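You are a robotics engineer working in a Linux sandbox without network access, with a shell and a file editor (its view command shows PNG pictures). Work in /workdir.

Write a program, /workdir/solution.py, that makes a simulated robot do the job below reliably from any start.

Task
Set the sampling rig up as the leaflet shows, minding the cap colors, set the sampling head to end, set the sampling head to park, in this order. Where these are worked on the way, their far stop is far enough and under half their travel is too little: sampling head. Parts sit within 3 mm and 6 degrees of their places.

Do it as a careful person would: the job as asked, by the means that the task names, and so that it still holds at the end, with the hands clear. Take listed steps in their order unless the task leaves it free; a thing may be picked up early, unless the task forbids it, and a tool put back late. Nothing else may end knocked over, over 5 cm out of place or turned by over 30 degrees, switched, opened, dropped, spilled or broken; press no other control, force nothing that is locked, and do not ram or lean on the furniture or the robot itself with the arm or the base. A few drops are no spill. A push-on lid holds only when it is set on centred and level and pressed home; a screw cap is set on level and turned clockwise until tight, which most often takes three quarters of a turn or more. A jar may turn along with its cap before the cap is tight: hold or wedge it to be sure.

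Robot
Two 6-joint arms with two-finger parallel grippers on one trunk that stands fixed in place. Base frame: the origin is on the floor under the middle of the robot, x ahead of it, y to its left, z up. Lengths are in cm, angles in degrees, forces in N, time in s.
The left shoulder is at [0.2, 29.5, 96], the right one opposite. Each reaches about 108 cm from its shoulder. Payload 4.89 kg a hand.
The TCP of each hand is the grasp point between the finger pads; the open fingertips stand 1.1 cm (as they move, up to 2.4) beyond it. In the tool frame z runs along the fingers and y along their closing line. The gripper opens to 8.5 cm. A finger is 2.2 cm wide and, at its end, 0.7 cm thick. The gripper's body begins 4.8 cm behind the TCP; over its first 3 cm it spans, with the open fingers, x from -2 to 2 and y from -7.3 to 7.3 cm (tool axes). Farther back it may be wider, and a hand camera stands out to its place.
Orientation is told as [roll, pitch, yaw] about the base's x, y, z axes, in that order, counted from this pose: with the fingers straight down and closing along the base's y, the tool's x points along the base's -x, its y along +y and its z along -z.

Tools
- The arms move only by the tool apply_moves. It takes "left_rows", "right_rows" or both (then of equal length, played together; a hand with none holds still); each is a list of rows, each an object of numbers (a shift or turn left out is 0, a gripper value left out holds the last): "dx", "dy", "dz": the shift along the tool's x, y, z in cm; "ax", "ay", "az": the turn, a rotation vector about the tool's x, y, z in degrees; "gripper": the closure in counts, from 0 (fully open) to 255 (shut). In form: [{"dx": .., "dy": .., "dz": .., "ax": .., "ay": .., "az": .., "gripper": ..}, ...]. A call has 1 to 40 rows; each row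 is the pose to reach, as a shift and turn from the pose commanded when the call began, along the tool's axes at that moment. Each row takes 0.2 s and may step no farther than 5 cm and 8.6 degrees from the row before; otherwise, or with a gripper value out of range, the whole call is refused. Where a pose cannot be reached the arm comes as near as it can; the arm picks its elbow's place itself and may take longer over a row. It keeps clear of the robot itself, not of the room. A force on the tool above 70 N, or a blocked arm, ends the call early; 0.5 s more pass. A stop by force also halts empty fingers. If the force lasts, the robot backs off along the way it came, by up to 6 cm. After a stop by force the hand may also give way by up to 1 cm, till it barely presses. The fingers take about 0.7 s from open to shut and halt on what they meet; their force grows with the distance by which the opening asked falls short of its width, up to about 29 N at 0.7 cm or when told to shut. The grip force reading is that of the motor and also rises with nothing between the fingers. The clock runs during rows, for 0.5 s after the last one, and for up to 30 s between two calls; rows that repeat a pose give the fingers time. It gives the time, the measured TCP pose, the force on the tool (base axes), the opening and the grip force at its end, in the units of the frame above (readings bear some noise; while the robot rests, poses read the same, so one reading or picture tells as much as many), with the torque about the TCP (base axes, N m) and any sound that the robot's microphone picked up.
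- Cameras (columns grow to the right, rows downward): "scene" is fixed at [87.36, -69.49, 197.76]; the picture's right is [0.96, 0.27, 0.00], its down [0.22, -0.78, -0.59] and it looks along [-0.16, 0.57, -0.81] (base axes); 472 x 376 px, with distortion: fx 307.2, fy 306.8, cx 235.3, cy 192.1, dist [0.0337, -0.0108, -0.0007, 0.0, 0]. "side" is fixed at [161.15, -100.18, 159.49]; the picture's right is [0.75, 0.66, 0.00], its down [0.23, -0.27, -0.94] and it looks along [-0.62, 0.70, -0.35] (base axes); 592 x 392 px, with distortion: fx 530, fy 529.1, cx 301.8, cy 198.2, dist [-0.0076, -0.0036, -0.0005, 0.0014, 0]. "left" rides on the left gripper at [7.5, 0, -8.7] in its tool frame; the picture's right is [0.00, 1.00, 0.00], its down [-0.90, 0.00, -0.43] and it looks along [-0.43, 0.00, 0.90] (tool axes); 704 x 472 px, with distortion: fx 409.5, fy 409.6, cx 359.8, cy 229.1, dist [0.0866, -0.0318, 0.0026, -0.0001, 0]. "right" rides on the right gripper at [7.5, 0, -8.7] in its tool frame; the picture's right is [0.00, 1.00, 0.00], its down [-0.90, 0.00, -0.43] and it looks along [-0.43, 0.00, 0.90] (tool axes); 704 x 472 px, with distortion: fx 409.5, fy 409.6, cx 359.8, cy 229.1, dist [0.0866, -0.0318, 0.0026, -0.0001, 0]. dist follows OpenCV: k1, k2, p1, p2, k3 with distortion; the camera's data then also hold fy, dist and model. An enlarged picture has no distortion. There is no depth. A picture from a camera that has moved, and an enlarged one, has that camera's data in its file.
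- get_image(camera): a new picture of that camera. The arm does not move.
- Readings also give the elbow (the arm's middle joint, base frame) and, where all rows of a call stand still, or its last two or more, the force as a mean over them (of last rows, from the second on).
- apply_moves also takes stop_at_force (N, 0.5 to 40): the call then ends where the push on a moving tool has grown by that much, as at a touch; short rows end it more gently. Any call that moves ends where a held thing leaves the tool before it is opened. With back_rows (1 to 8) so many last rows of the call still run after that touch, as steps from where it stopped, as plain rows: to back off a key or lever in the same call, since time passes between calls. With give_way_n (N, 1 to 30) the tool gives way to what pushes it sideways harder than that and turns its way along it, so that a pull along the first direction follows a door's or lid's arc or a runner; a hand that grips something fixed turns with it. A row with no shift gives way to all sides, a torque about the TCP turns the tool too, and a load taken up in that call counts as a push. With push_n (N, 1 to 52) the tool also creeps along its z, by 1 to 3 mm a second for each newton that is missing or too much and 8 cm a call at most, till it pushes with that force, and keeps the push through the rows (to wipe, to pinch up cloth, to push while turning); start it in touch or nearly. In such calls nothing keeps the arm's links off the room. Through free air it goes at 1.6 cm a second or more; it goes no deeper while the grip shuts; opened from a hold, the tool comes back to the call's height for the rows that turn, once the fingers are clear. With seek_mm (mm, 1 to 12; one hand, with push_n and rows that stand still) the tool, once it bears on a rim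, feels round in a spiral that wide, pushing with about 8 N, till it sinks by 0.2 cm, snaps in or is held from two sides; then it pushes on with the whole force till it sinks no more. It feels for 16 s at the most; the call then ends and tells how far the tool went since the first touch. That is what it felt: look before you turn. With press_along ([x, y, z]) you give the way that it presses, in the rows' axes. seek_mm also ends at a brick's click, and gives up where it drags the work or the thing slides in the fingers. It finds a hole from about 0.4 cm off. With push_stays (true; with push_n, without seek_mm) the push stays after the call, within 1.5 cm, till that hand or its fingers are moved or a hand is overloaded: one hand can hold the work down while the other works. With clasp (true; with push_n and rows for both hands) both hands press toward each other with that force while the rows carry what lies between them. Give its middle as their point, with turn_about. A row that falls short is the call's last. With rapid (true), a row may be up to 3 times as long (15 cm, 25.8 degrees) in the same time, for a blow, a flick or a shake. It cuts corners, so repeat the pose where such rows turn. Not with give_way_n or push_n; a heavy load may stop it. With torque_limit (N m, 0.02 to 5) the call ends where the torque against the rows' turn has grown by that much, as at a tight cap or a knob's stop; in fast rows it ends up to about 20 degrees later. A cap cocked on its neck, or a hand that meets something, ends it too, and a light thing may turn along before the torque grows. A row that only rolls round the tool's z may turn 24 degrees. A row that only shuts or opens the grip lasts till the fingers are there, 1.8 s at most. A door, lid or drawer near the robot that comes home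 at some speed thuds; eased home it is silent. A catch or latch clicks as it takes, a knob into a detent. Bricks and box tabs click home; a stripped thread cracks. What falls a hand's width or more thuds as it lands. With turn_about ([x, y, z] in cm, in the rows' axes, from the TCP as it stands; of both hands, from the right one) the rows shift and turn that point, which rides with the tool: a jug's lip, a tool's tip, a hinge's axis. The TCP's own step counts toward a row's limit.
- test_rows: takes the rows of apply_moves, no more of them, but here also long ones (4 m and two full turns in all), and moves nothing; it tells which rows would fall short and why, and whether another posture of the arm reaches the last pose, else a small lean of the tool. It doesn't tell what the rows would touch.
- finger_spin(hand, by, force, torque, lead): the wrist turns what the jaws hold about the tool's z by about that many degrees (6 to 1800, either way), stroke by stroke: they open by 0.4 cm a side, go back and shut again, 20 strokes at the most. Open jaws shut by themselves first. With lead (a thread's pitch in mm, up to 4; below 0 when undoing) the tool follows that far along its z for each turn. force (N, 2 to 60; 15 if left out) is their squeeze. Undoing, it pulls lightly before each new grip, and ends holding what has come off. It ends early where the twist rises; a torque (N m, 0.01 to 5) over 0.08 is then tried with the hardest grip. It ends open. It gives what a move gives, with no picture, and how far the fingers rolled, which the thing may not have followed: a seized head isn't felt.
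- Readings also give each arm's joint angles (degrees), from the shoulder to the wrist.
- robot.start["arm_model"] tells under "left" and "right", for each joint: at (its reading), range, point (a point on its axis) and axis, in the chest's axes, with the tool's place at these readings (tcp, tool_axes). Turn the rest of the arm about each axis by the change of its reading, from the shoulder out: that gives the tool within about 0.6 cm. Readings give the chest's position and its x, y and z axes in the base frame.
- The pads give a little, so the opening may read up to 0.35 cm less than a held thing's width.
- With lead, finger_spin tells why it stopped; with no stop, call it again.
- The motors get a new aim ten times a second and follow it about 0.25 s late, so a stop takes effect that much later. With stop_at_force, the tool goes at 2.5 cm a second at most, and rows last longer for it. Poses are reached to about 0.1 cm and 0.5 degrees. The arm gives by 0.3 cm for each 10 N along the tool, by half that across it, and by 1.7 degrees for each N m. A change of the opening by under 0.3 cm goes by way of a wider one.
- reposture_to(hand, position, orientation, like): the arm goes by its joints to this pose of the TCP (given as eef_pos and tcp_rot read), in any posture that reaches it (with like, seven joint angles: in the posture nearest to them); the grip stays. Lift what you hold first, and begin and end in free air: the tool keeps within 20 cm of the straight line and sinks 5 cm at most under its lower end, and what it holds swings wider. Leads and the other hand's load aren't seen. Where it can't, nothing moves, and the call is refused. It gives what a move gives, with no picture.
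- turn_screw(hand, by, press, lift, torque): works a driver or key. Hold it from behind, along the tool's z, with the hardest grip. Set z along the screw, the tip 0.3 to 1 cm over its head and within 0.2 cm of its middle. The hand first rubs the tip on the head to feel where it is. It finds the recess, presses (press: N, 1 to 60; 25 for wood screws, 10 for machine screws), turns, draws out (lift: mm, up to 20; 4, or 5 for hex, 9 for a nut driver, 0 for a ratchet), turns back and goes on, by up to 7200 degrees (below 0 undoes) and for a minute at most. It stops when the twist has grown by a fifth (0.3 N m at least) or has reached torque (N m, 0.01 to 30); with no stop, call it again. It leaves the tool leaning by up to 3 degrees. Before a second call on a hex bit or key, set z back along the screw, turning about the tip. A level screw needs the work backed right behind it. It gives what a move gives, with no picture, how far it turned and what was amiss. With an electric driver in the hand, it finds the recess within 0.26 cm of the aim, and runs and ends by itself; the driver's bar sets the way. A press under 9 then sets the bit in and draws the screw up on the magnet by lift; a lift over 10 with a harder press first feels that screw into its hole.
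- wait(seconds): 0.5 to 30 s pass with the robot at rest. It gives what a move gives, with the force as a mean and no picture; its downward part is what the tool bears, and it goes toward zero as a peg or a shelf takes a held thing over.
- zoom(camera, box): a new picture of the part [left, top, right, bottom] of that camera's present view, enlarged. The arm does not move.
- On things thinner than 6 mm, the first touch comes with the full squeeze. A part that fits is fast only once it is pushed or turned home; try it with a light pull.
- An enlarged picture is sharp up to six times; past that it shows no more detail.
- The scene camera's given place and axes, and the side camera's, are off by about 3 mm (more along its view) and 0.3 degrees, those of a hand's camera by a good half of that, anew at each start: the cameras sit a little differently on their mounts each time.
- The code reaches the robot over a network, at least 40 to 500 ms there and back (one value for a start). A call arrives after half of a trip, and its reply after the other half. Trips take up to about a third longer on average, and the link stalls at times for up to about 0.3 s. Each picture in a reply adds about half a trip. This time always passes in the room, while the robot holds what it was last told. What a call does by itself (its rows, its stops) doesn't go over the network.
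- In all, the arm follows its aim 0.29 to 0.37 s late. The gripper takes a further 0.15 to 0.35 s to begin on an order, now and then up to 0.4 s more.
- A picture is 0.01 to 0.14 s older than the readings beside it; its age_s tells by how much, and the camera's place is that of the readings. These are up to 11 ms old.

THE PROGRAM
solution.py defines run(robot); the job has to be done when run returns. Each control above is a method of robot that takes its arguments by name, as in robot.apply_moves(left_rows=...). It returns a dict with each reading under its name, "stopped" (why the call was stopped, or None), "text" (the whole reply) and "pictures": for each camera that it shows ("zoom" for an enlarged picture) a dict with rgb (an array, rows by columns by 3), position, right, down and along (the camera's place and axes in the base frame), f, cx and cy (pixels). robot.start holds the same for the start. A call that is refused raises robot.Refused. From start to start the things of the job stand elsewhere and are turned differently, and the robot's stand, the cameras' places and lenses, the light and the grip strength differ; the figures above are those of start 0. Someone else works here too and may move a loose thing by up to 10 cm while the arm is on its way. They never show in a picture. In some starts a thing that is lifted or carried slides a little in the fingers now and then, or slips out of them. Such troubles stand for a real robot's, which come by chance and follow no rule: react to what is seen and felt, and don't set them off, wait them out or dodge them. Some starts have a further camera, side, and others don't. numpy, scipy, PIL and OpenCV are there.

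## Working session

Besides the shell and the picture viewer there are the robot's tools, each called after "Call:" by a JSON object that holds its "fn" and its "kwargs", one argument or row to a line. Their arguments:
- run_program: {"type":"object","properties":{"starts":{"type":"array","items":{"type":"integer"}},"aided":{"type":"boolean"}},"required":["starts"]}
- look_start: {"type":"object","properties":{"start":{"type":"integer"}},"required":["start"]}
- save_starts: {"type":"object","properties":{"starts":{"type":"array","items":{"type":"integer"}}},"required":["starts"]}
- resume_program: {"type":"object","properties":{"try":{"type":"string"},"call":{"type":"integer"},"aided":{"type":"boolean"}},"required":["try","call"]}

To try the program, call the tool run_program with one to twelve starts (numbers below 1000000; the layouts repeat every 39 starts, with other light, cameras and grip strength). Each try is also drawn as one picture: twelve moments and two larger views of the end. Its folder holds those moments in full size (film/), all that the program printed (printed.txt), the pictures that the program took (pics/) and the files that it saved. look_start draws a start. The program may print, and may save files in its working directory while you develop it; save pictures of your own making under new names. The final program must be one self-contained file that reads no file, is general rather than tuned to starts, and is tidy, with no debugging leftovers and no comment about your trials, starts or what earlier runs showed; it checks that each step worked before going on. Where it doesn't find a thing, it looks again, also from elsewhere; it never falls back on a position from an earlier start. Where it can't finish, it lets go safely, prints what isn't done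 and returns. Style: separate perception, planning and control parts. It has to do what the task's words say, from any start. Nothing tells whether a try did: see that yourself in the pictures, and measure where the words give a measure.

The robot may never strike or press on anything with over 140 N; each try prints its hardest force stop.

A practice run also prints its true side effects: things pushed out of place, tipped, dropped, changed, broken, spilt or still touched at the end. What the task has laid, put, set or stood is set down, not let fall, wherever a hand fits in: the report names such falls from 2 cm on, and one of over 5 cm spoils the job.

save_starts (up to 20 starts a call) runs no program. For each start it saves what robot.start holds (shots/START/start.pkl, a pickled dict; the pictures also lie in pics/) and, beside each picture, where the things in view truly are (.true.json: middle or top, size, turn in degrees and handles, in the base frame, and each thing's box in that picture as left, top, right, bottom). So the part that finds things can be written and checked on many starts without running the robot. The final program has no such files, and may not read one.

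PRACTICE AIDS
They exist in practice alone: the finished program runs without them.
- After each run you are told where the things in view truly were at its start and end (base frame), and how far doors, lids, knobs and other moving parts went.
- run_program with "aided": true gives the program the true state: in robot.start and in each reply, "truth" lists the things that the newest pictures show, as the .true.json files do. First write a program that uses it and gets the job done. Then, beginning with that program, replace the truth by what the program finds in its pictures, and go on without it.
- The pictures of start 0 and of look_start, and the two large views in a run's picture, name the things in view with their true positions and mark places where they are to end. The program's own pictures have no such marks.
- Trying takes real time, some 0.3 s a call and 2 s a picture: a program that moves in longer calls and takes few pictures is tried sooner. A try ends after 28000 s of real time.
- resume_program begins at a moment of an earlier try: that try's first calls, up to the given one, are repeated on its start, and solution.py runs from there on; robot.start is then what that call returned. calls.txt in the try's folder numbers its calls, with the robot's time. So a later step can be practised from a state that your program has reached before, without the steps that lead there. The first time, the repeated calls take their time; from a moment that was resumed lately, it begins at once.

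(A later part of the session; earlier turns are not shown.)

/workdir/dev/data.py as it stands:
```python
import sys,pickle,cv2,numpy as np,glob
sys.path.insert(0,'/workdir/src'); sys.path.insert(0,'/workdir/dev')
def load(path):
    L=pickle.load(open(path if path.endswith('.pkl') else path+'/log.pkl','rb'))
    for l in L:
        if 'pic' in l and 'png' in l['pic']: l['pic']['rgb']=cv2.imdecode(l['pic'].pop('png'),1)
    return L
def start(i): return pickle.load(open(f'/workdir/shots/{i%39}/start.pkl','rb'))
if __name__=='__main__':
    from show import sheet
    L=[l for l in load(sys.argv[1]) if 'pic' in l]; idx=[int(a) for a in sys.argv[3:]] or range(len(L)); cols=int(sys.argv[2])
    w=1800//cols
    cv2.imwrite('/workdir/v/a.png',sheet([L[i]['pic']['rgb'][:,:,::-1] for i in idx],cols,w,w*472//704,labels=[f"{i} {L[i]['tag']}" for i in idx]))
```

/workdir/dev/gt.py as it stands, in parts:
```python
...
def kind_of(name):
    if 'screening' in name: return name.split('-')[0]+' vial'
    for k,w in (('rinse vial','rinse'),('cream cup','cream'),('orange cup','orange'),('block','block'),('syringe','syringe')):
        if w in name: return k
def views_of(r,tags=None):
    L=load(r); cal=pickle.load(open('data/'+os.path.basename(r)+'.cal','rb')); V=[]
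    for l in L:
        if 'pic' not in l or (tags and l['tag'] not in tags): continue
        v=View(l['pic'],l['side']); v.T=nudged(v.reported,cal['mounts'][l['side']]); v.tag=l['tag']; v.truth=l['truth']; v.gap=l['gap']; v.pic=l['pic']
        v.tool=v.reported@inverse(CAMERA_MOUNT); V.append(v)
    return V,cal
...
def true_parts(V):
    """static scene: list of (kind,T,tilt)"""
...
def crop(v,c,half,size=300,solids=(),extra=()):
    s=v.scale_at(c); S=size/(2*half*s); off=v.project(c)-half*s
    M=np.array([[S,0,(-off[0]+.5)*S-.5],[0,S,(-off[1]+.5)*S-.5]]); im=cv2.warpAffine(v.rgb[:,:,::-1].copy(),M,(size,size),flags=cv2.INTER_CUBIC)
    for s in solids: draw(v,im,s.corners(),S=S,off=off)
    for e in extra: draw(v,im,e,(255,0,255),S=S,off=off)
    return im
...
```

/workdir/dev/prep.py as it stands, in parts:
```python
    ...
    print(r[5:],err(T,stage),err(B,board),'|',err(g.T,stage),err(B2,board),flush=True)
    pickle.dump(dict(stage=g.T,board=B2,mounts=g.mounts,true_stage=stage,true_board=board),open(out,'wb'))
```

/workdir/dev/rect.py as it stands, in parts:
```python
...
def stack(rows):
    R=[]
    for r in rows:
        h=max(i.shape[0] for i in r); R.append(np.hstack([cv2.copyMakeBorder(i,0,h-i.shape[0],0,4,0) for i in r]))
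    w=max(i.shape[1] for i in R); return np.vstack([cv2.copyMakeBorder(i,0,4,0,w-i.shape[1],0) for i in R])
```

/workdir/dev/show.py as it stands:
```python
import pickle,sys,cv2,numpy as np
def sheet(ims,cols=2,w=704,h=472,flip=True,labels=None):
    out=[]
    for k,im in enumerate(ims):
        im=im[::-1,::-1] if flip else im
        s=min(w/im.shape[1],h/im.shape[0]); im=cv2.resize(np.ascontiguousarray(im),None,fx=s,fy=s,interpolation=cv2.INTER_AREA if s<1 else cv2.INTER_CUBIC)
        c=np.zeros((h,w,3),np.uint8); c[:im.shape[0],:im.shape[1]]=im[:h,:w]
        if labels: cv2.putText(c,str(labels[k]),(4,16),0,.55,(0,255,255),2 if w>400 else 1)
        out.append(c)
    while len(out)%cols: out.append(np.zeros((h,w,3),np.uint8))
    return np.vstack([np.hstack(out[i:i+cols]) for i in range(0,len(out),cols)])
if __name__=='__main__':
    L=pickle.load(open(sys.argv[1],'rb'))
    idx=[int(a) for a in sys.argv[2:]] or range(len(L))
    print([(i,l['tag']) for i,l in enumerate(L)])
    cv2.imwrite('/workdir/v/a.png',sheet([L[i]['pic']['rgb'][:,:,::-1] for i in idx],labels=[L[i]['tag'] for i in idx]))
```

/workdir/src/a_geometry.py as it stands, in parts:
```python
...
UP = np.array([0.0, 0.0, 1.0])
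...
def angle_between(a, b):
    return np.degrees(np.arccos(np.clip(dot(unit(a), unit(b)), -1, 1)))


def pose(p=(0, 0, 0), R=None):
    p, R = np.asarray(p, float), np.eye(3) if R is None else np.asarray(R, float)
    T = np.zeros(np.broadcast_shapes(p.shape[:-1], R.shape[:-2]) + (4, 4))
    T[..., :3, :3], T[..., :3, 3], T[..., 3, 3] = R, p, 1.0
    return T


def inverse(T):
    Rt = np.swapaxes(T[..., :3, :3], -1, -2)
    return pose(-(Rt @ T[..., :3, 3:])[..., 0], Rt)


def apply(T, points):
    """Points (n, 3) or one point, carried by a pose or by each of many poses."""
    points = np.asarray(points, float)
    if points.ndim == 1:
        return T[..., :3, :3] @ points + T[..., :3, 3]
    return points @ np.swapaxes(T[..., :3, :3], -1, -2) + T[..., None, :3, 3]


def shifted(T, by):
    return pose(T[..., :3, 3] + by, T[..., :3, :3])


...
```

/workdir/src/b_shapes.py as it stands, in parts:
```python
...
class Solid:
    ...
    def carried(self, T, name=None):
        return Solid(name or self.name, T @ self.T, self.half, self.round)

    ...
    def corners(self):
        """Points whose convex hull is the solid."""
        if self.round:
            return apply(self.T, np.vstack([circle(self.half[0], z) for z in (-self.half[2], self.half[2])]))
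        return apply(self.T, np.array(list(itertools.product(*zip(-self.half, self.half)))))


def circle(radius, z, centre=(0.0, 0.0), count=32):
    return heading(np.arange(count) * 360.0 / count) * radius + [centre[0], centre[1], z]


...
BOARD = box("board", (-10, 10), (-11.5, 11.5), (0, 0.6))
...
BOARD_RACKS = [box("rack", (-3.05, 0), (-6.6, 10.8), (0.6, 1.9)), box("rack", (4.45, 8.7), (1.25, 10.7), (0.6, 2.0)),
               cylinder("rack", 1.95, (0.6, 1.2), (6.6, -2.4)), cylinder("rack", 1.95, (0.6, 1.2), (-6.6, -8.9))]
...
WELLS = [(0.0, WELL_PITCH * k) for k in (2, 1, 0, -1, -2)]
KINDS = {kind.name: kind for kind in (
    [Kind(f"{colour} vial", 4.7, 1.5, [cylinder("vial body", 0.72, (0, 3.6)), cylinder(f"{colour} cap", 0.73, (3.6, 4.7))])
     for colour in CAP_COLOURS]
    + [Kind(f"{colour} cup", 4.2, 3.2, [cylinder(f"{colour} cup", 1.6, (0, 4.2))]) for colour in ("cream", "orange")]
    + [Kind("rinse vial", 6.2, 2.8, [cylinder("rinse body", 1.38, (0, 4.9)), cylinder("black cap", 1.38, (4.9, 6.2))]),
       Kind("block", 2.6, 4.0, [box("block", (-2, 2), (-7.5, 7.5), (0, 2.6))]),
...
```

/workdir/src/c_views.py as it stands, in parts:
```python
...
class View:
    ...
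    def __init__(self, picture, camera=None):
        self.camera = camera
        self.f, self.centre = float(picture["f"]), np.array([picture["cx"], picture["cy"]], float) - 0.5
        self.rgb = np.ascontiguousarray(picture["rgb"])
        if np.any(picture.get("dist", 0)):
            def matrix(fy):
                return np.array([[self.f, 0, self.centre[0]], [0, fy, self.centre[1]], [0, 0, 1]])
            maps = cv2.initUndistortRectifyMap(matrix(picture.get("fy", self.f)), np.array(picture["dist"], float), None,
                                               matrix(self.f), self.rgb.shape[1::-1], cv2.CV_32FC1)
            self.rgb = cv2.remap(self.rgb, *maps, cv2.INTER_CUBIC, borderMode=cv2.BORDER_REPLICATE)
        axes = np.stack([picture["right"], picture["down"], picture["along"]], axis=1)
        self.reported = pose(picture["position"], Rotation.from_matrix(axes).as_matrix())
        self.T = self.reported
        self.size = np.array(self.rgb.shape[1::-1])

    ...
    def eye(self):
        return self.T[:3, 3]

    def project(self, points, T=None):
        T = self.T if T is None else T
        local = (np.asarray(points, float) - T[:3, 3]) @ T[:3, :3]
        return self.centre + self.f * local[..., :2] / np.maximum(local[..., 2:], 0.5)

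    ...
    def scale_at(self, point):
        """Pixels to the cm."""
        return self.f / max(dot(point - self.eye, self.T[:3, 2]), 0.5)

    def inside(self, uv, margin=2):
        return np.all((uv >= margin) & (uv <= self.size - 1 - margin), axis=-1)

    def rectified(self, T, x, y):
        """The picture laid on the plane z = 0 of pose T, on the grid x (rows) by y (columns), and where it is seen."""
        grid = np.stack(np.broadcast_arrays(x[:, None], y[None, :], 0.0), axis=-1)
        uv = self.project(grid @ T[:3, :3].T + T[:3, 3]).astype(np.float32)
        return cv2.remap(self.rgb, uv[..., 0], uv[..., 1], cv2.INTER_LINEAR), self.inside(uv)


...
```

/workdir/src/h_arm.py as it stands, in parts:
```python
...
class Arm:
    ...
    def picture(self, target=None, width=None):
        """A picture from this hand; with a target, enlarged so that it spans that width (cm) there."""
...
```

View /workdir/v/a.png

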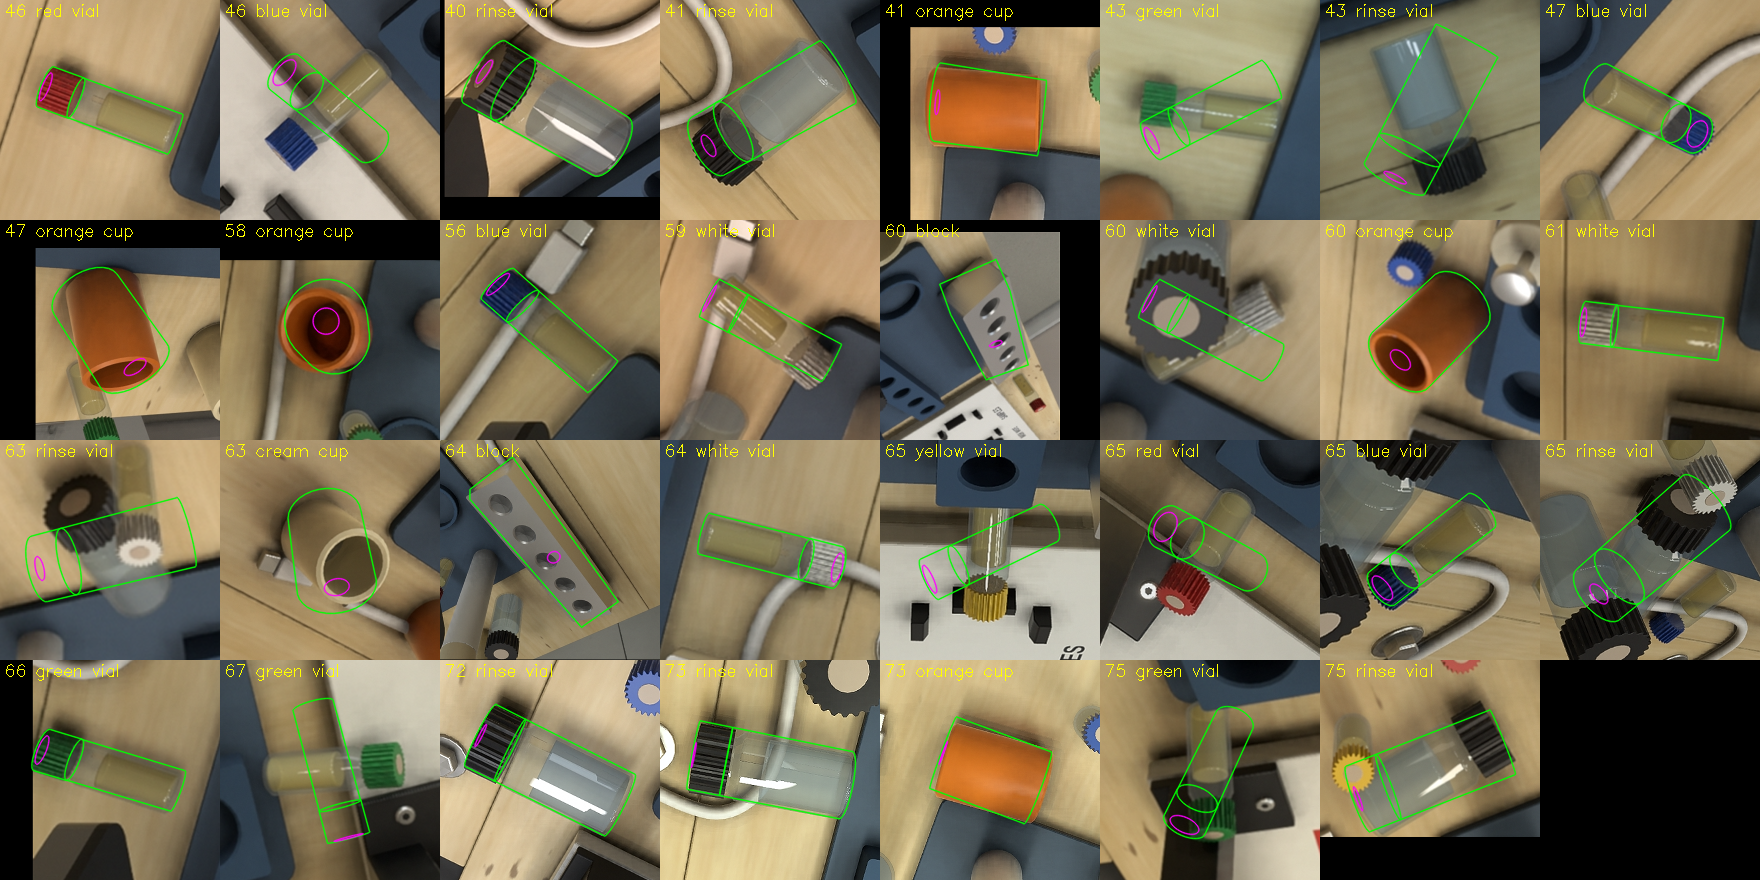

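```bash
cd /workdir; cat > dev/t4.py <<'E'
from gt import *
C={}
for r in sorted(glob.glob('runs/009_*'))[:8]:
    V,cal=views_of(r,('part','part zoom','survey')); d=cal['stage'][:3,3]-cal['true_stage'][:3,3]
    for p in true_parts(V):
        if p['tilt']>1: continue
        T=shifted(p['T'],d); c=apply(T,[0,0,KINDS[p['kind']].height/2 if p['kind']!='syringe' else 10.5])
        for v in V:
            if v.inside(v.project(c),100) and v.project(c)[1]<330:
                tilt=angle_between(c-v.eye,-UP); k=p['kind'] if p['kind'] in('block','syringe','rinse vial') else p['kind'].split()[1]
                C.setdefault((k,tilt>35),[]).append((v.scale_at(c)*(1+tilt/90),v,p,T,c))
ims=[]
for key in sorted(C):
    for s,v,p,T,c in sorted(C[key],key=lambda e:-e[0])[:2]:
        K=KINDS[p['kind']]; ex=[apply(T,circle(.9,2.6,w)) for w in WELLS] if key[0]=='block' else []
        ims.append(crop(v,c,{'block':8,'vial':2.6,'cup':2.9,'rinse vial':3.6,'syringe':3}[key[0]],360,[s.carried(T) for s in K.sections],ex))
cv2.imwrite('v/a.png',sheet(ims,5,360,360,False))
E
python3 dev/t4.py
```

```text
(no output)
```

View /workdir/v/a.png

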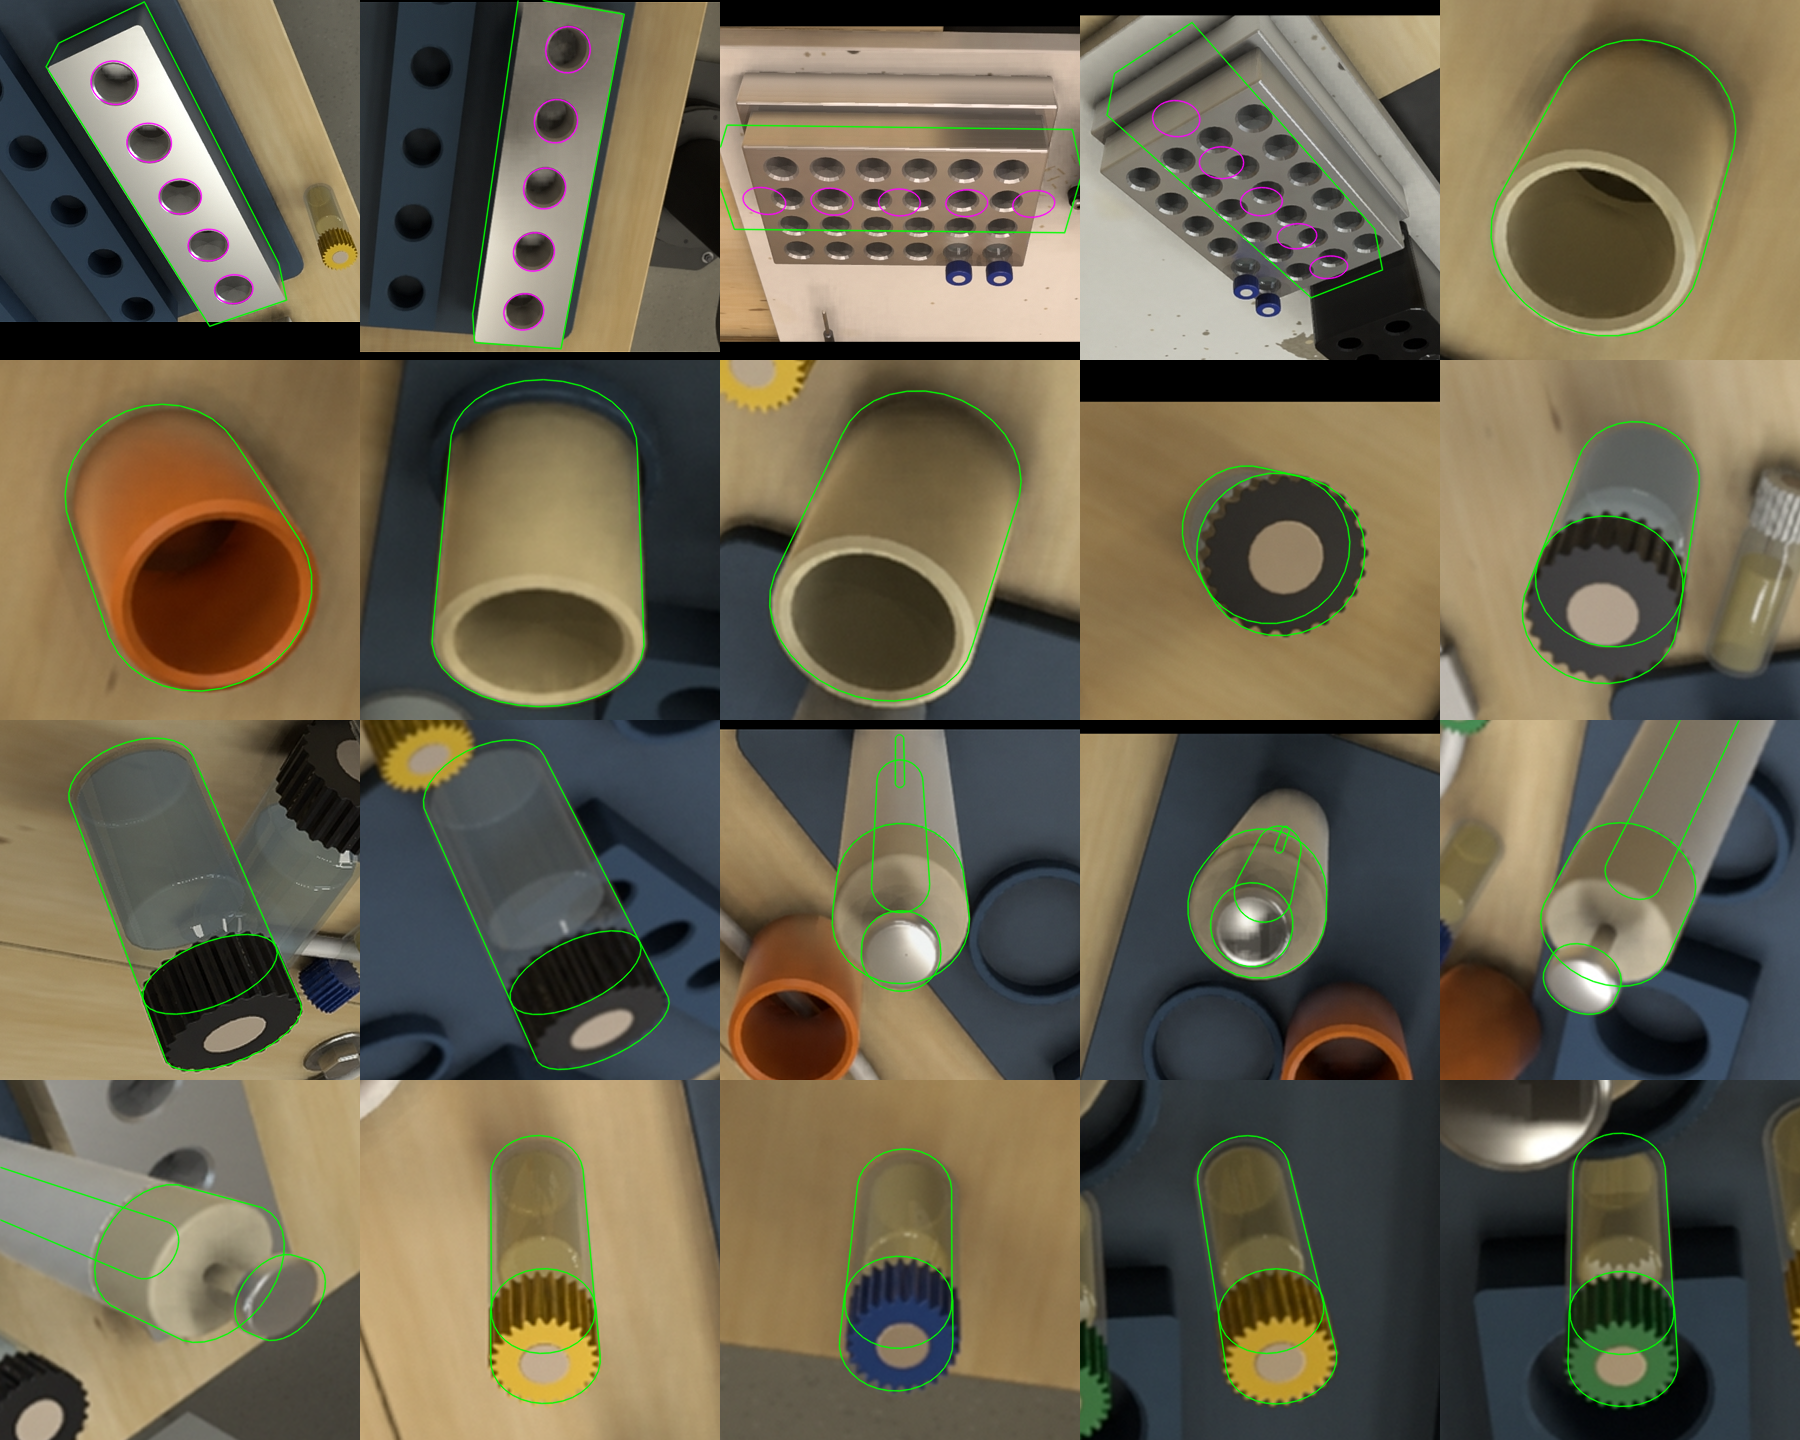

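```bash
cd /workdir; sed -i "s/('block','block')/('block','five-well')/; s/('cream cup','cream')/('cream cup','cream wash')/; s/('orange cup','orange')/('orange cup','orange waste')/; s/('syringe','syringe')/('syringe','sampling syringe')/" dev/gt.py; cat > dev/t5.py <<'E'
from gt import *
X,Y=np.arange(28,-17,-.05),np.arange(30,-28,-.05); S={0.3:[],1.9:[]}; names={}
for r in sorted(glob.glob('runs/009_*')):
    V,cal=views_of(r,('survey','part'))
    for v in V:
        for t in v.truth: names[t['name']]=(apply(inverse(cal['true_board']),t['centre']).round(1),t.get('size'))
        if angle_between(v.T[:3,2],-UP)<20 and v.scale_at(cal['board'][:3,3])<16:
            for z in S:
                im,ok=v.rectified(cal['true_board']@pose([0,0,z]),X,Y); S[z].append(np.dstack([im,ok.astype('u1')]))
for k,v in names.items(): print(k,*v)
out=[]
for z in S:
    A=np.array(S[z][:36]); M=np.zeros(A.shape[1:3]+(3,),'u1')
    for i in range(0,len(X),50):
        B=A[:,i:i+50].astype('f4'); C=np.where(B[...,3:]>0,B[...,:3],np.nan); M[i:i+50]=np.nan_to_num(np.nanmedian(C,0))
    M=(255*(M/255.)**.7).astype('u1')[:,:,::-1].copy()
    if z>1: M=M[320:800,340:840]; M=cv2.resize(M,None,fx=1.5,fy=1.5); x0,y0,s=X[320],Y[340],30
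    else: x0,y0,s=X[0],Y[0],20
    for k in range(-30,31,2):
        cv2.putText(M,str(k),(0,int((x0-k)*s)+4),0,.4,(0,0,255)); cv2.putText(M,str(k),(int((y0-k)*s)-6,10),0,.4,(0,0,255))
        for j in range(-30,31,2): cv2.circle(M,(int(round((y0-j)*s)),int(round((x0-k)*s))),1,(0,0,255),-1)
    if z>1:
        for so in BOARD_RACKS+[BOARD]:
            c=so.corners(); cv2.polylines(M,[cv2.convexHull(np.round(np.c_[(y0-c[:,1])*s,(x0-c[:,0])*s]).astype('i4'))],True,(0,255,0))
    out.append(M)
from rect import stack
cv2.imwrite('v/a.png',stack([out]))
E
python3 -W ignore dev/t5.py
```

```text
sampling rig stage [ 2.  37.   8.7] [46.0, 20.0, 17.5]
five-well block [-6.8  2.8  1.9] [15.0, 4.0, 2.6]
green-capped screening vial [ 9.  12.6  2.7] [1.5, 1.5, 4.7]
white-capped screening vial [12.7  4.2  2.3] [1.5, 1.5, 4.7]
yellow-capped screening vial [ 11.1 -17.3   2.3] [1.5, 1.5, 4.7]
red-capped screening vial [  6.  -20.    2.3] [1.5, 1.5, 4.7]
blue-capped screening vial [-12.4  11.1   2.3] [1.5, 1.5, 4.7]
black-capped rinse vial [  1.5 -10.4   3.7] [2.8, 2.8, 6.2]
cream wash cup [  1.  -16.6   2.1] [3.2, 3.2, 4.2]
orange waste cup [1.6 8.4 2.7] [3.2, 3.2, 4.2]
sampling syringe [ 6.6 -8.8  7.1] [2.2, 2.2, 12.7]
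sampling head [ 2.7 53.2 16.2] None
rig parts board [ 0.  -0.   5.3] [23.0, 20.0, 10.6]
white data connector [ 13.9 -12.3   0.3] [2.8, 1.2, 0.7]
aluminum vial block [29.7 18.7  3.3] [12.8, 8.6, 4.0]
vial cap [32.4 21.4  6.4] [1.3, 1.2, 0.6]
aluminum well plate [ 43.1 -15.5   0.6] [12.8, 8.6, 1.2]
sample vial [32.4 21.4  4.8] [1.2, 1.2, 3.2]
rig leaflet [ 2.5 83.  13.3] [42.0, 19.3, 26.5]
open vial [28.5 33.   5.8] [1.2, 1.2, 3.2]
white wire connector [28.3 42.2 -3.5] [1.0, 1.0, 0.6]
```

View /workdir/v/a.png

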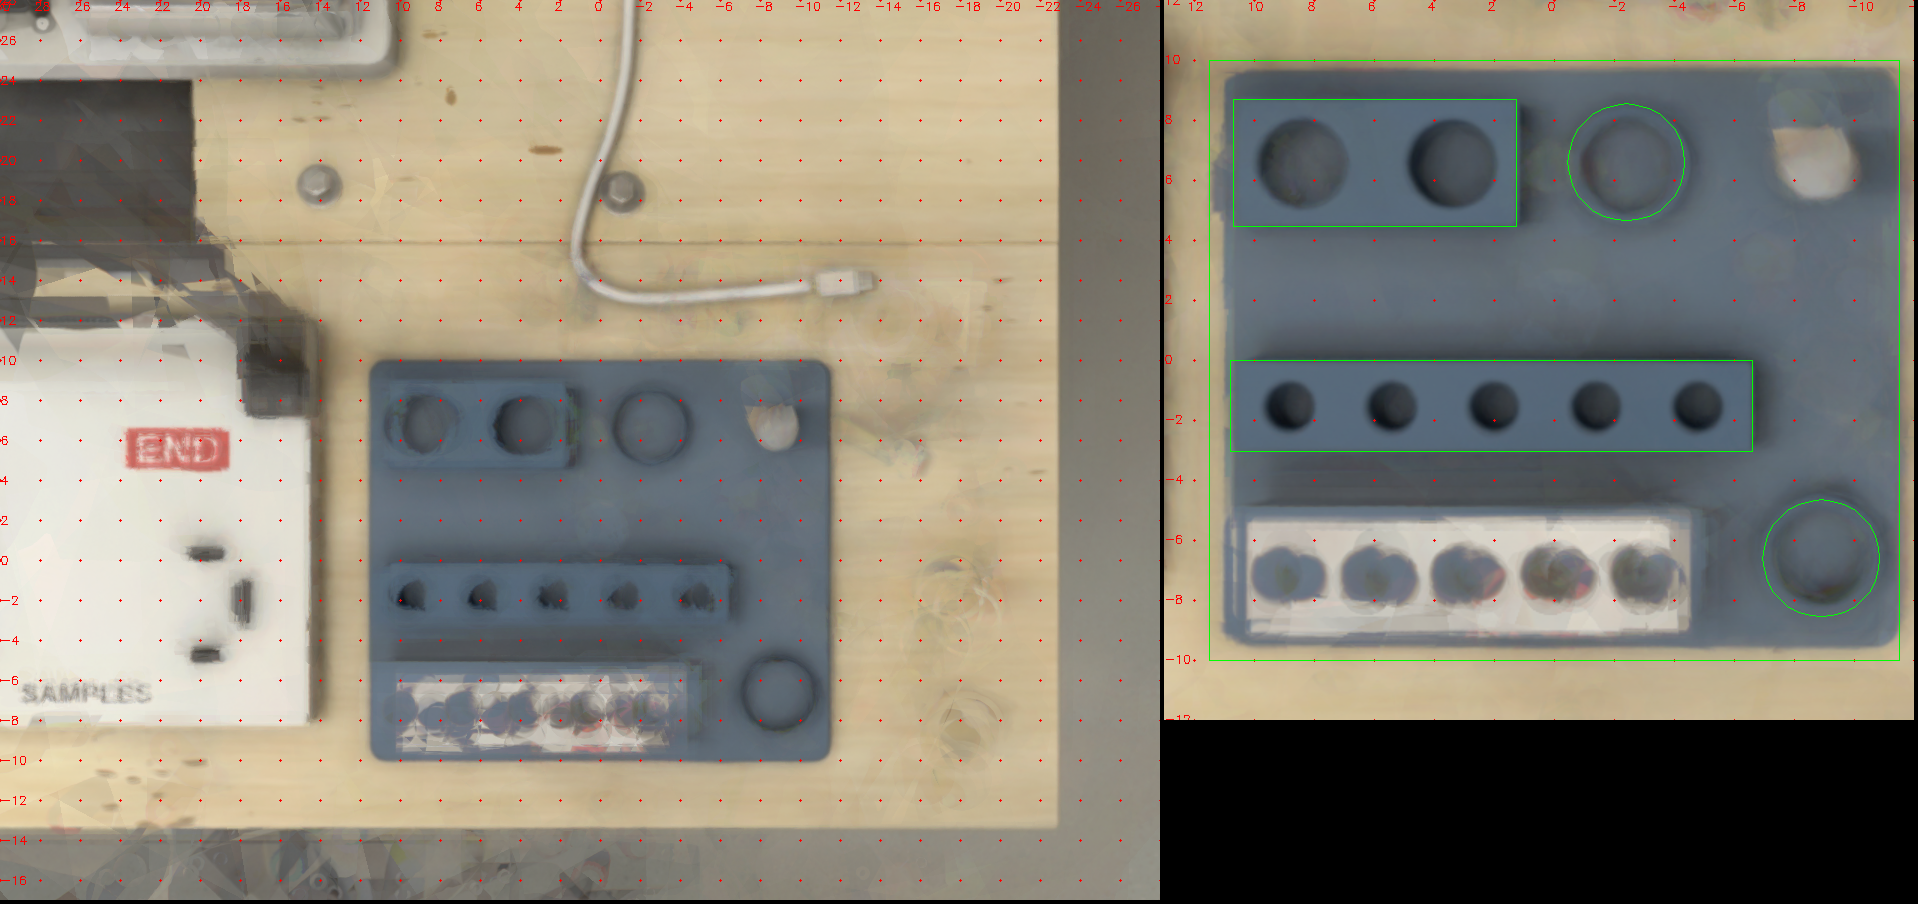

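View /workdir/v/a.png

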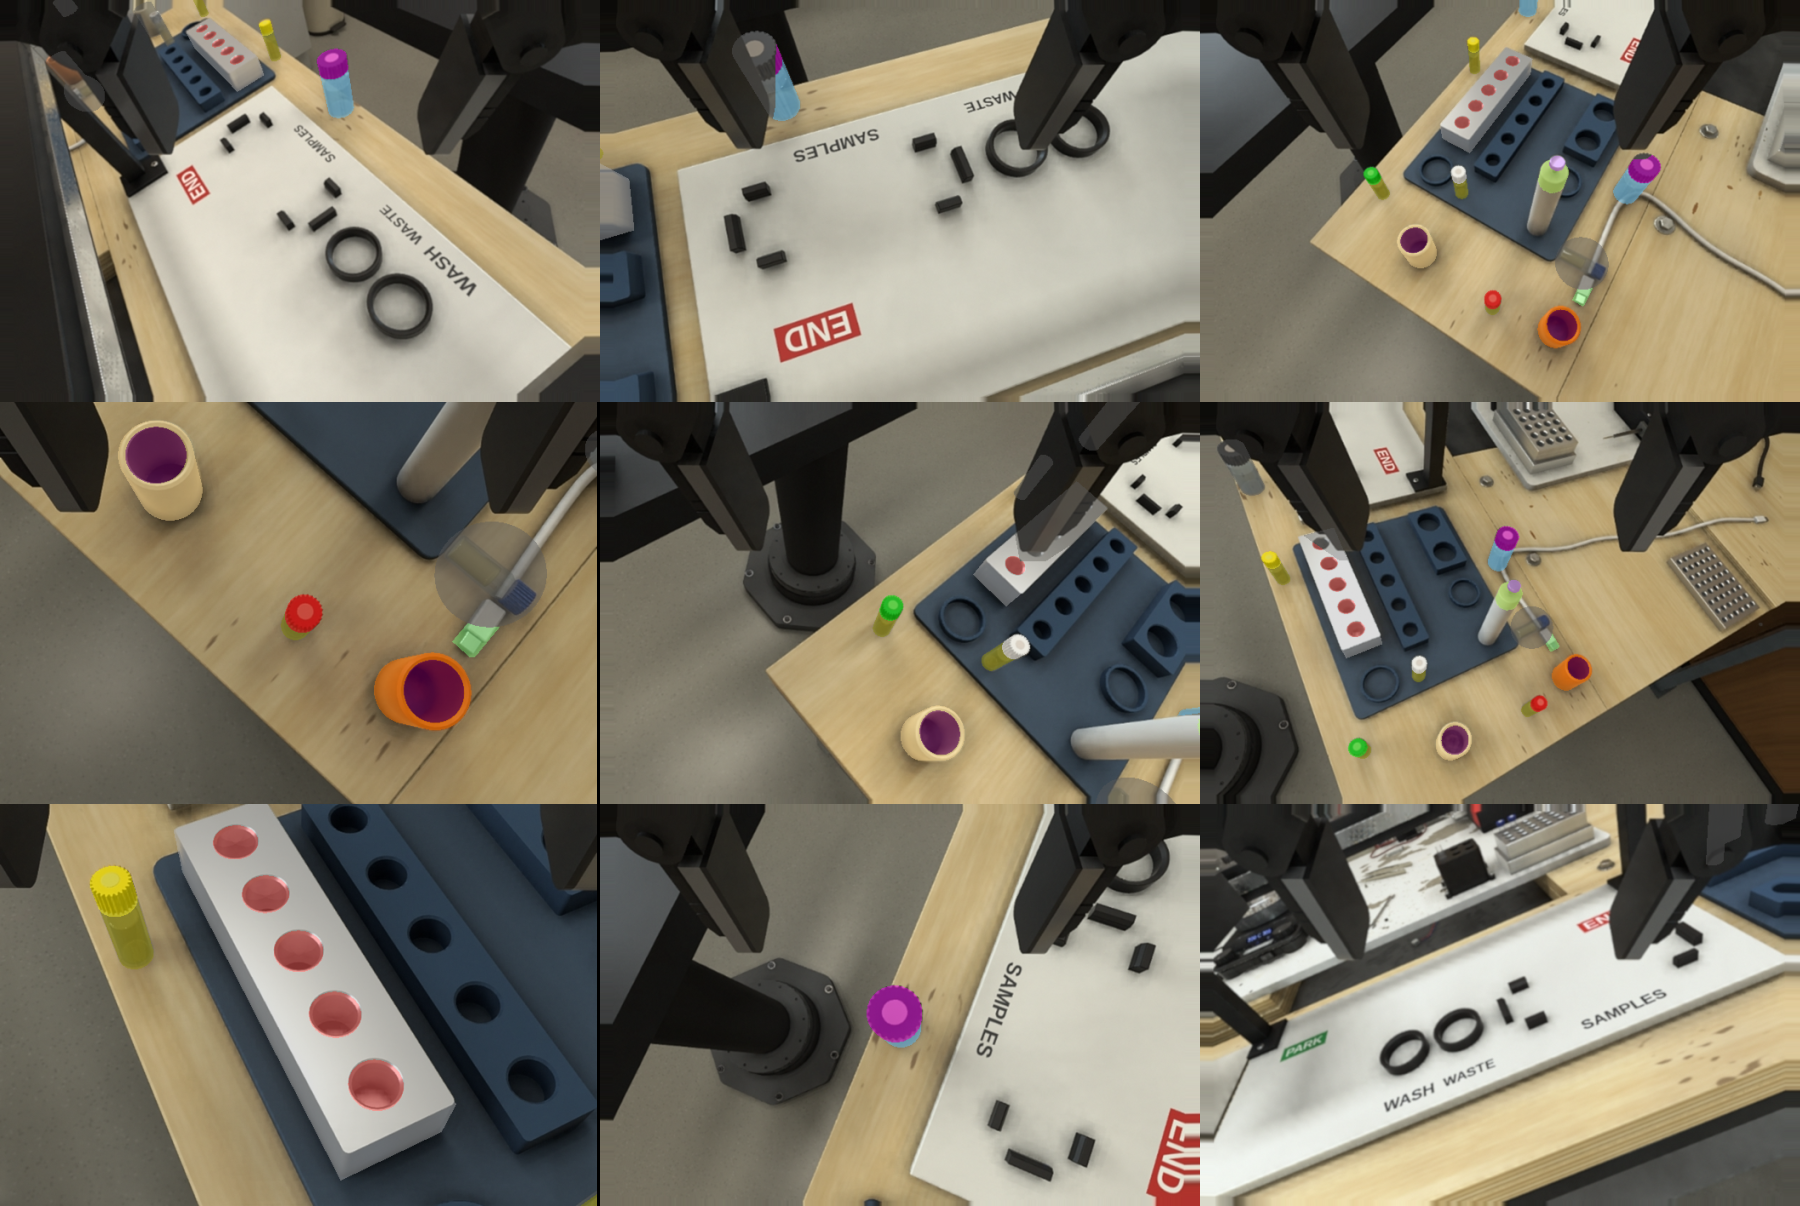

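```bash
cd /workdir; python3 - <<'E'
p='src/c_views.py'; s=open(p).read()
old=s[s.index('            def matrix(fy):'):s.index('            self.rgb = cv2.remap(self.rgb, *maps')]
new='''            def matrix(fx, fy):
                return np.array([[fx, 0, self.centre[0]], [0, fy, self.centre[1]], [0, 0, 1]])
            dist, lens = np.array(picture["dist"], float), matrix(self.f, picture.get("fy", self.f))
            self.f *= max(1.0, 1.0 + dist[0] + dist[1])
            maps = cv2.initUndistortRectifyMap(lens, dist, None, matrix(self.f, self.f), self.rgb.shape[1::-1], cv2.CV_32FC1)
'''
s=s.replace(old,new); open(p,'w').write(s)
E
cat > dev/train.py <<'E'
import os
os.environ['OPENBLAS_NUM_THREADS']='1'
import sys,glob,time,pickle,ctypes,numpy as np,cv2,multiprocessing as mp
cv2.setNumThreads(0)
lib=ctypes.CDLL(glob.glob(os.path.dirname(np.__file__)+'/../numpy.libs/libscipy_openblas*')[0]); G=lib.scipy_cblas_sgemm64_
i64,f32,vp=ctypes.c_int64,ctypes.c_float,ctypes.c_void_p
G.argtypes=[ctypes.c_int]*3+[i64]*3+[f32,vp,i64,vp,i64,f32,vp,i64]; G.restype=None
F=np.float32; NC=19
def gemm(ta,M,N,K,a,lda,b,ldb,beta,c,ldc): G(101,112 if ta else 111,111,M,N,K,1.,a,lda,b,ldb,beta,c,ldc)
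# activations: (B,H+2,W+2,C) with zero border
def zb(y): y[:,0]=0;y[:,-1]=0;y[:,:,0]=0;y[:,:,-1]=0; return y
CH=384
def conv(x,w,y):  # y += conv(x)
    B,H,W,C=x.shape; D=w.shape[-1]; n0=W+1; n1=B*H*W-W-1; X,Y,Wp=x.ctypes.data,y.ctypes.data,w.ctypes.data
    for s in range(n0,n1,3*CH):
        e=min(s+3*CH,n1)
        for p in range(3):
            M=(e-s-p+2)//3
            if M<=0: continue
            for dy in range(3): gemm(0,M,D,3*C,X+4*C*(s+p+(dy-1)*W-1),3*C,Wp+4*dy*3*C*D,D,1.,Y+4*D*(s+p),3*D)
    return zb(y)
def convw(x,g):
    B,H,W,C=x.shape; D=g.shape[-1]; n0=W+1; n1=B*H*W-W-1; dw=np.zeros((3,3,C,D),F); X,Y,Wp=x.ctypes.data,g.ctypes.data,dw.ctypes.data
    for s in range(n0,n1,3*CH):
        e=min(s+3*CH,n1)
        for p in range(3):
            M=(e-s-p+2)//3
            if M<=0: continue
            for dy in range(3): gemm(1,3*C,D,M,X+4*C*(s+p+(dy-1)*W-1),3*C,Y+4*D*(s+p),3*D,1.,Wp+4*dy*3*C*D,D)
    return dw
def pad(x):
    B,H,W,C=x.shape; y=np.empty((B,H+2,W+2,C),F); y[:,1:-1,1:-1]=x; return zb(y)
def s2d(x):
    B,H,W,C=x.shape; return x.reshape(B,H//2,2,W//2,2*C).transpose(0,1,3,2,4).reshape(B,H//2,W//2,4*C)
def d2s(x):
    B,H,W,C=x.shape; return x.reshape(B,H,W,2,C//2).transpose(0,1,3,2,4).reshape(B,2*H,2*W,C//4)
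def mm(x,w): return (x.reshape(-1,x.shape[-1])@w).reshape(x.shape[:-1]+(w.shape[-1],))
def tm(x,g): return x.reshape(-1,x.shape[-1]).T@g.reshape(-1,g.shape[-1])
def csum(g): g=g.reshape(-1,g.shape[-1]); return np.ones(len(g),F)@g
# layers: down = fold 2x2 + 1x1; conv = 3x3; up = 1x1 + unfold + skip
LAYERS=[('down',3,16),('conv',16,16),('down',16,32),('conv',32,32),('down',32,32),('conv',32,32),('down',32,32),('conv',32,32),('conv',32,32),
        ('up',32,32),('conv',32,32),('up',32,32),('conv',32,32),('up',32,16),('conv',16,32),('out',32,NC)]
def init(rng):
    P=[]
    for k,a,b in LAYERS:
        if k=='down': w=rng.normal(0,(2/(4*a))**.5,(4*a,b))
        elif k=='conv': w=rng.normal(0,((.5 if a==b else 2)/(9*a))**.5,(3,3,a,b))
        elif k=='up': w=np.tile(rng.normal(0,(.5/a)**.5,(a,b)),(1,4))
        else: w=rng.normal(0,.02,(a,b))
        bb=np.zeros(w.shape[-1])
        if k=='out': bb[0]=3
        P+=[w.astype(F),bb.astype(F)]
    return P
def forward(P,x):
    x=pad(x); T=[]; skips=[]
    for i,(k,a,b) in enumerate(LAYERS):
        w,bb=P[2*i],P[2*i+1]
        if k=='down':
            skips.append(x); u=s2d(x[:,1:-1,1:-1]); y=mm(u,w); y+=bb; y=pad(np.maximum(y,0,out=y)); T.append((u,y))
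        elif k=='conv':
            y=x+bb if a==b else np.broadcast_to(bb,x.shape[:3]+(b,)).copy(); conv(x,w,y); np.maximum(y,0,out=y); T.append((x,y))
        elif k=='up':
            u=np.ascontiguousarray(x[:,1:-1,1:-1]); y=mm(u,w); y+=bb; y=pad(d2s(y)); y+=skips.pop(); T.append((u,y))
        else:
            u=x; y=(w.T@u.reshape(-1,a).T+bb[:,None]); T.append((u,y))
        x=y
    return x,T
def backward(P,T,g):
    D=[None]*len(P); sk=[]
    for i in range(len(LAYERS)-1,-1,-1):
        k,a,b=LAYERS[i]; w=P[2*i]; u,y=T[i]
        if k=='out': D[2*i]=(g@u.reshape(-1,a)).T; D[2*i+1]=g.sum(1); g=(g.T@w.T).reshape(u.shape)
        elif k=='conv':
            g*=y>0; D[2*i]=convw(u,g); D[2*i+1]=csum(g)
            g=conv(g,np.ascontiguousarray(w[::-1,::-1].transpose(0,1,3,2)),g.copy() if a==b else np.zeros(u.shape,F))
        elif k=='up':
            sk.append(g); h=s2d(g[:,1:-1,1:-1]); D[2*i]=tm(u,h); D[2*i+1]=csum(h); g=pad(mm(h,w.T))
        else:
            g*=y>0; h=np.ascontiguousarray(g[:,1:-1,1:-1]); D[2*i]=tm(u,h); D[2*i+1]=csum(h)
            if i: g=pad(d2s(mm(h,w.T))); g+=sk.pop()
    return D
def norm(rgb,ref): return (np.sqrt(rgb/ref)-.7)*4
def ref_of(rgb): return float(np.percentile(rgb[::4,::4],85))+10
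def load_set(files):
    mem=np.lib.format.open_memmap('/workdir/data/mem.npy','w+','u1',(len(files),474,704,4)); meta=[]; rng=np.random.default_rng(0)
    for i,f in enumerate(files):
        im=cv2.imread(f,cv2.IMREAD_UNCHANGED); h,w=min(im.shape[0],474),min(im.shape[1],704); mem[i,:h,:w]=im[:h,:w]; mem[i,h:,:,3]=255; mem[i,:,w:,3]=255
        lab=mem[i,:,:,3]; pts={}
        for c in np.unique(lab):
            if 0<c<255:
                p=np.argwhere(lab==c)
                if len(p)>25: pts[int(c)]=p[rng.integers(len(p),size=24)][:,::-1].astype('i2')
        meta.append((float(f[:-4].split('_')[-1]),ref_of(im[...,:3]),pts))
    mem.flush(); return mem,meta
S=128
WEIGHT=np.array([0,1,1,1,1,1.6,3,1.5,2,1.5,.8,.5,1.5,1,1,.3,.7,.3,.4])
def crop(mem,meta,by,rng,hard):
    u=rng.random()
    if u<.12: i=rng.integers(len(meta)); c=rng.random(2)*[704,472]
    elif u<.27 and hard: i,c=hard[rng.integers(len(hard))]; c=c+rng.normal(0,10,2)
    else:
        k=rng.choice(NC,p=by['p']); i=by[k][rng.integers(len(by[k]))]; c=meta[i][2][k][rng.integers(24)]+rng.normal(0,14,2)
    sc,ref,_=meta[i]; s=np.exp(rng.normal(0,.22)); s=np.clip(s,9/sc,29/sc); s=min(s,1.5)
    a=rng.random()*2*np.pi; A=np.array([[np.cos(a),-np.sin(a)],[np.sin(a),np.cos(a)]])@np.diag([1 if rng.random()<.5 else -1,np.exp(rng.normal(0,.05))])/s
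    r=int(S*.75/s)+3; c=np.clip(c,[30,30],[674,442]); x0,y0=max(int(c[0])-r,0),max(int(c[1])-r,0); src=np.array(mem[i,y0:int(c[1])+r,x0:int(c[0])+r])
    M=np.c_[A,c-[x0,y0]-A@[S/2,S/2]]; rgb=np.ascontiguousarray(src[...,:3])
    if s<.8: rgb=cv2.GaussianBlur(rgb,(0,0),.4/s)
    x=cv2.warpAffine(rgb,M,(S,S),flags=cv2.INTER_LINEAR|cv2.WARP_INVERSE_MAP,borderMode=cv2.BORDER_REPLICATE).astype(F)
    y=cv2.warpAffine(np.ascontiguousarray(src[...,3]),M,(S,S),flags=cv2.INTER_NEAREST|cv2.WARP_INVERSE_MAP,borderValue=255)
    u=rng.random()
    if u<.25: x=cv2.GaussianBlur(x,(0,0),rng.uniform(.4,1.1))
    elif u<.55: x+=(x-cv2.GaussianBlur(x,(0,0),.8))*F(rng.uniform(0,1.5))
    sat=np.exp(rng.normal(0,.13)); g=np.exp(rng.normal(0,.055,3)+rng.normal(0,.035)*np.array([1,0,-1]))*np.exp(rng.normal(0,.17))
    x=cv2.transform(x,(np.diag(g)@(sat*np.eye(3)+(1-sat)/3)/ref).astype(F))
    if rng.random()<.6: n=np.empty_like(x); cv2.randn(n,(0,0,0),(rng.uniform(0,.02),)*3); x+=n
    x=cv2.pow(np.clip(x,1e-3,255/ref*rng.uniform(1,1.2),out=x),.5*np.exp(rng.normal(0,.1)))
    return (x-F(.7))*F(4),y,(i,M,x0,y0)
def grad(P,mem,meta,by,rng,B,hard):
    X,Y,I=zip(*[crop(mem,meta,by,rng,hard) for _ in range(B)]); X=np.array(X); Y=np.array(Y)
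    z,T=forward(P,X); h=S//2
    z-=z.max(0); np.exp(z,out=z); z/=z.sum(0)
    Yp=np.full((B,h+2,h+2,4),255,'u1'); Yp[:,1:-1,1:-1]=s2d(Y[...,None]); Yp=Yp.reshape(-1,4)
    ok=np.flatnonzero(Yp.view('u4')[:,0]&0x80808080==0); L=Yp[ok].astype(np.intp); N=z.shape[1]
    fg=L.any(1); w=np.zeros(N,F); w[ok]=1/(B*h*h)
    zf=z.reshape(-1); idx=L*N+ok[:,None]; p=zf[idx]; nll=-np.log(p+1e-6).mean(1); loss=nll.sum()/(B*h*h)
    bad=np.zeros(N,F); bad[ok]=(nll>1.5)&~fg; bad=bad.reshape(B,h+2,h+2)
    for b in range(B):
        m=cv2.erode(bad[b],np.ones((3,3),'u1'))
        if m.sum()>3:
            q=np.argwhere(m>0); q=q[rng.integers(len(q))][::-1]*2-2; i,M,x0,y0=I[b]; hard.append((i,M@[*q,1]+[x0,y0])); del hard[:-400]
    for j in range(4): zf[idx[:,j]]-=.25
    z*=w
    return backward(P,T,z),loss
def ortho(g):
    x=g/(np.linalg.norm(g)+1e-9); t=x.shape[0]>x.shape[1]
    if t: x=x.T
    for _ in range(5): a=x@x.T; x=3.4445*x+(-4.775*a+2.0315*a@a)@x
    return x.T if t else x
def worker(rank,P,mem,meta,by,buf,bar,steps,lr0,out):
    rng=np.random.default_rng(rank+int(time.time())); sizes=np.cumsum([0]+[p.size for p in P]); sh=np.frombuffer(buf,F).reshape(2,2,-1)
    m=[np.zeros_like(p) for p in P]; v=[np.zeros_like(p) for p in P]; t0=time.time(); acc=[]; hard=[]
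    for t in range(1,steps+1):
        tot=0
        for _ in range(3):
            D,loss=grad(P,mem,meta,by,rng,2,hard); tot=tot+np.concatenate([d.ravel() for d in D]); acc.append(loss)
        sh[t%2,rank]=tot/3; bar.wait(); g=(sh[t%2,0]+sh[t%2,1])/2; n=np.linalg.norm(g); g*=min(1,1.5/n)
        lr=lr0*min(t/100,1,(1-t/steps)/.7+.01)
        for i,p in enumerate(P):
            d=g[sizes[i]:sizes[i+1]].reshape(p.shape); m[i]=.93*m[i]+.07*d
            if i%2==0 and 0<i<len(P)-2:
                u=(.93*m[i]+.07*d).reshape(-1,p.shape[-1]); p*=1-lr*.03; p-=F(lr*.2*max(u.shape)**.5)*ortho(u).reshape(p.shape)
            else: v[i]=.99*v[i]+.01*d*d; p-=F(lr)*m[i]/(1-.93**t)/(np.sqrt(v[i]/(1-.99**t))+1e-8)
        if rank==0 and (t%500==0 or t==50 or t==steps):
            print(t,round(time.time()-t0),round(float(np.mean(acc)),4),flush=True); acc=[]; pickle.dump(P,open(out,'wb'))
if __name__=='__main__':
    steps,lr,out=int(sys.argv[1]),float(sys.argv[2]),sys.argv[3]
    P=pickle.load(open(sys.argv[4],'rb')) if len(sys.argv)>4 else init(np.random.default_rng(0)); print(sum(p.size for p in P),'weights')
    mem,meta=load_set(sorted(glob.glob('/workdir/data/set/*.png')))
    by={k:[i for i,m in enumerate(meta) if k in m[2]] for k in range(NC)}; p=WEIGHT*[len(by[k])>0 for k in range(NC)]; by['p']=p/p.sum()
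    buf=mp.RawArray('f',4*sum(p.size for p in P)); bar=mp.Barrier(2)
    ps=[mp.Process(target=worker,args=(r,P,mem,meta,by,buf,bar,steps,lr,out)) for r in range(2)]
    [p.start() for p in ps]; [p.join() for p in ps]
E
python3 - <<'E'
import sys; sys.path.insert(0,'/workdir/dev')
from train import *
rng=np.random.default_rng(0); P=init(rng); x=rng.normal(0,1,(2,128,128,3)).astype(F)
z,T=forward(P,x); R=rng.normal(0,1,z.shape).astype(F).reshape(NC,2,66,66); R[:,:,[0,-1]]=0; R[...,[0,-1]]=0; R=R.reshape(NC,-1)
D=backward(P,T,R.copy())
for i in (0,2,4,7,16,18,19,26,28,30):
    d=D[i]/np.linalg.norm(D[i])*1e-3; Q=list(P); Q[i]=P[i]+d; a=(forward(Q,x)[0]*R).sum(dtype='f8'); Q[i]=P[i]-d; b=(forward(Q,x)[0]*R).sum(dtype='f8'); print(i,round((a-b)/2/(D[i]*d).sum(),3),end=' ')
t=time.time()
for _ in range(20): z,T=forward(P,x); backward(P,T,R)
print((time.time()-t)/40)
E
timeout 200 python3 dev/train.py 500 0.004 data/net0.pkl
```

```text
0 1.002 2 1.0 4 1.0 7 1.0 16 0.999 18 1.0 19 1.002 26 1.003 28 1.0 30 1.0 0.02103169560432434
84179 weights
50 8 1.0076
500 84 0.533
```

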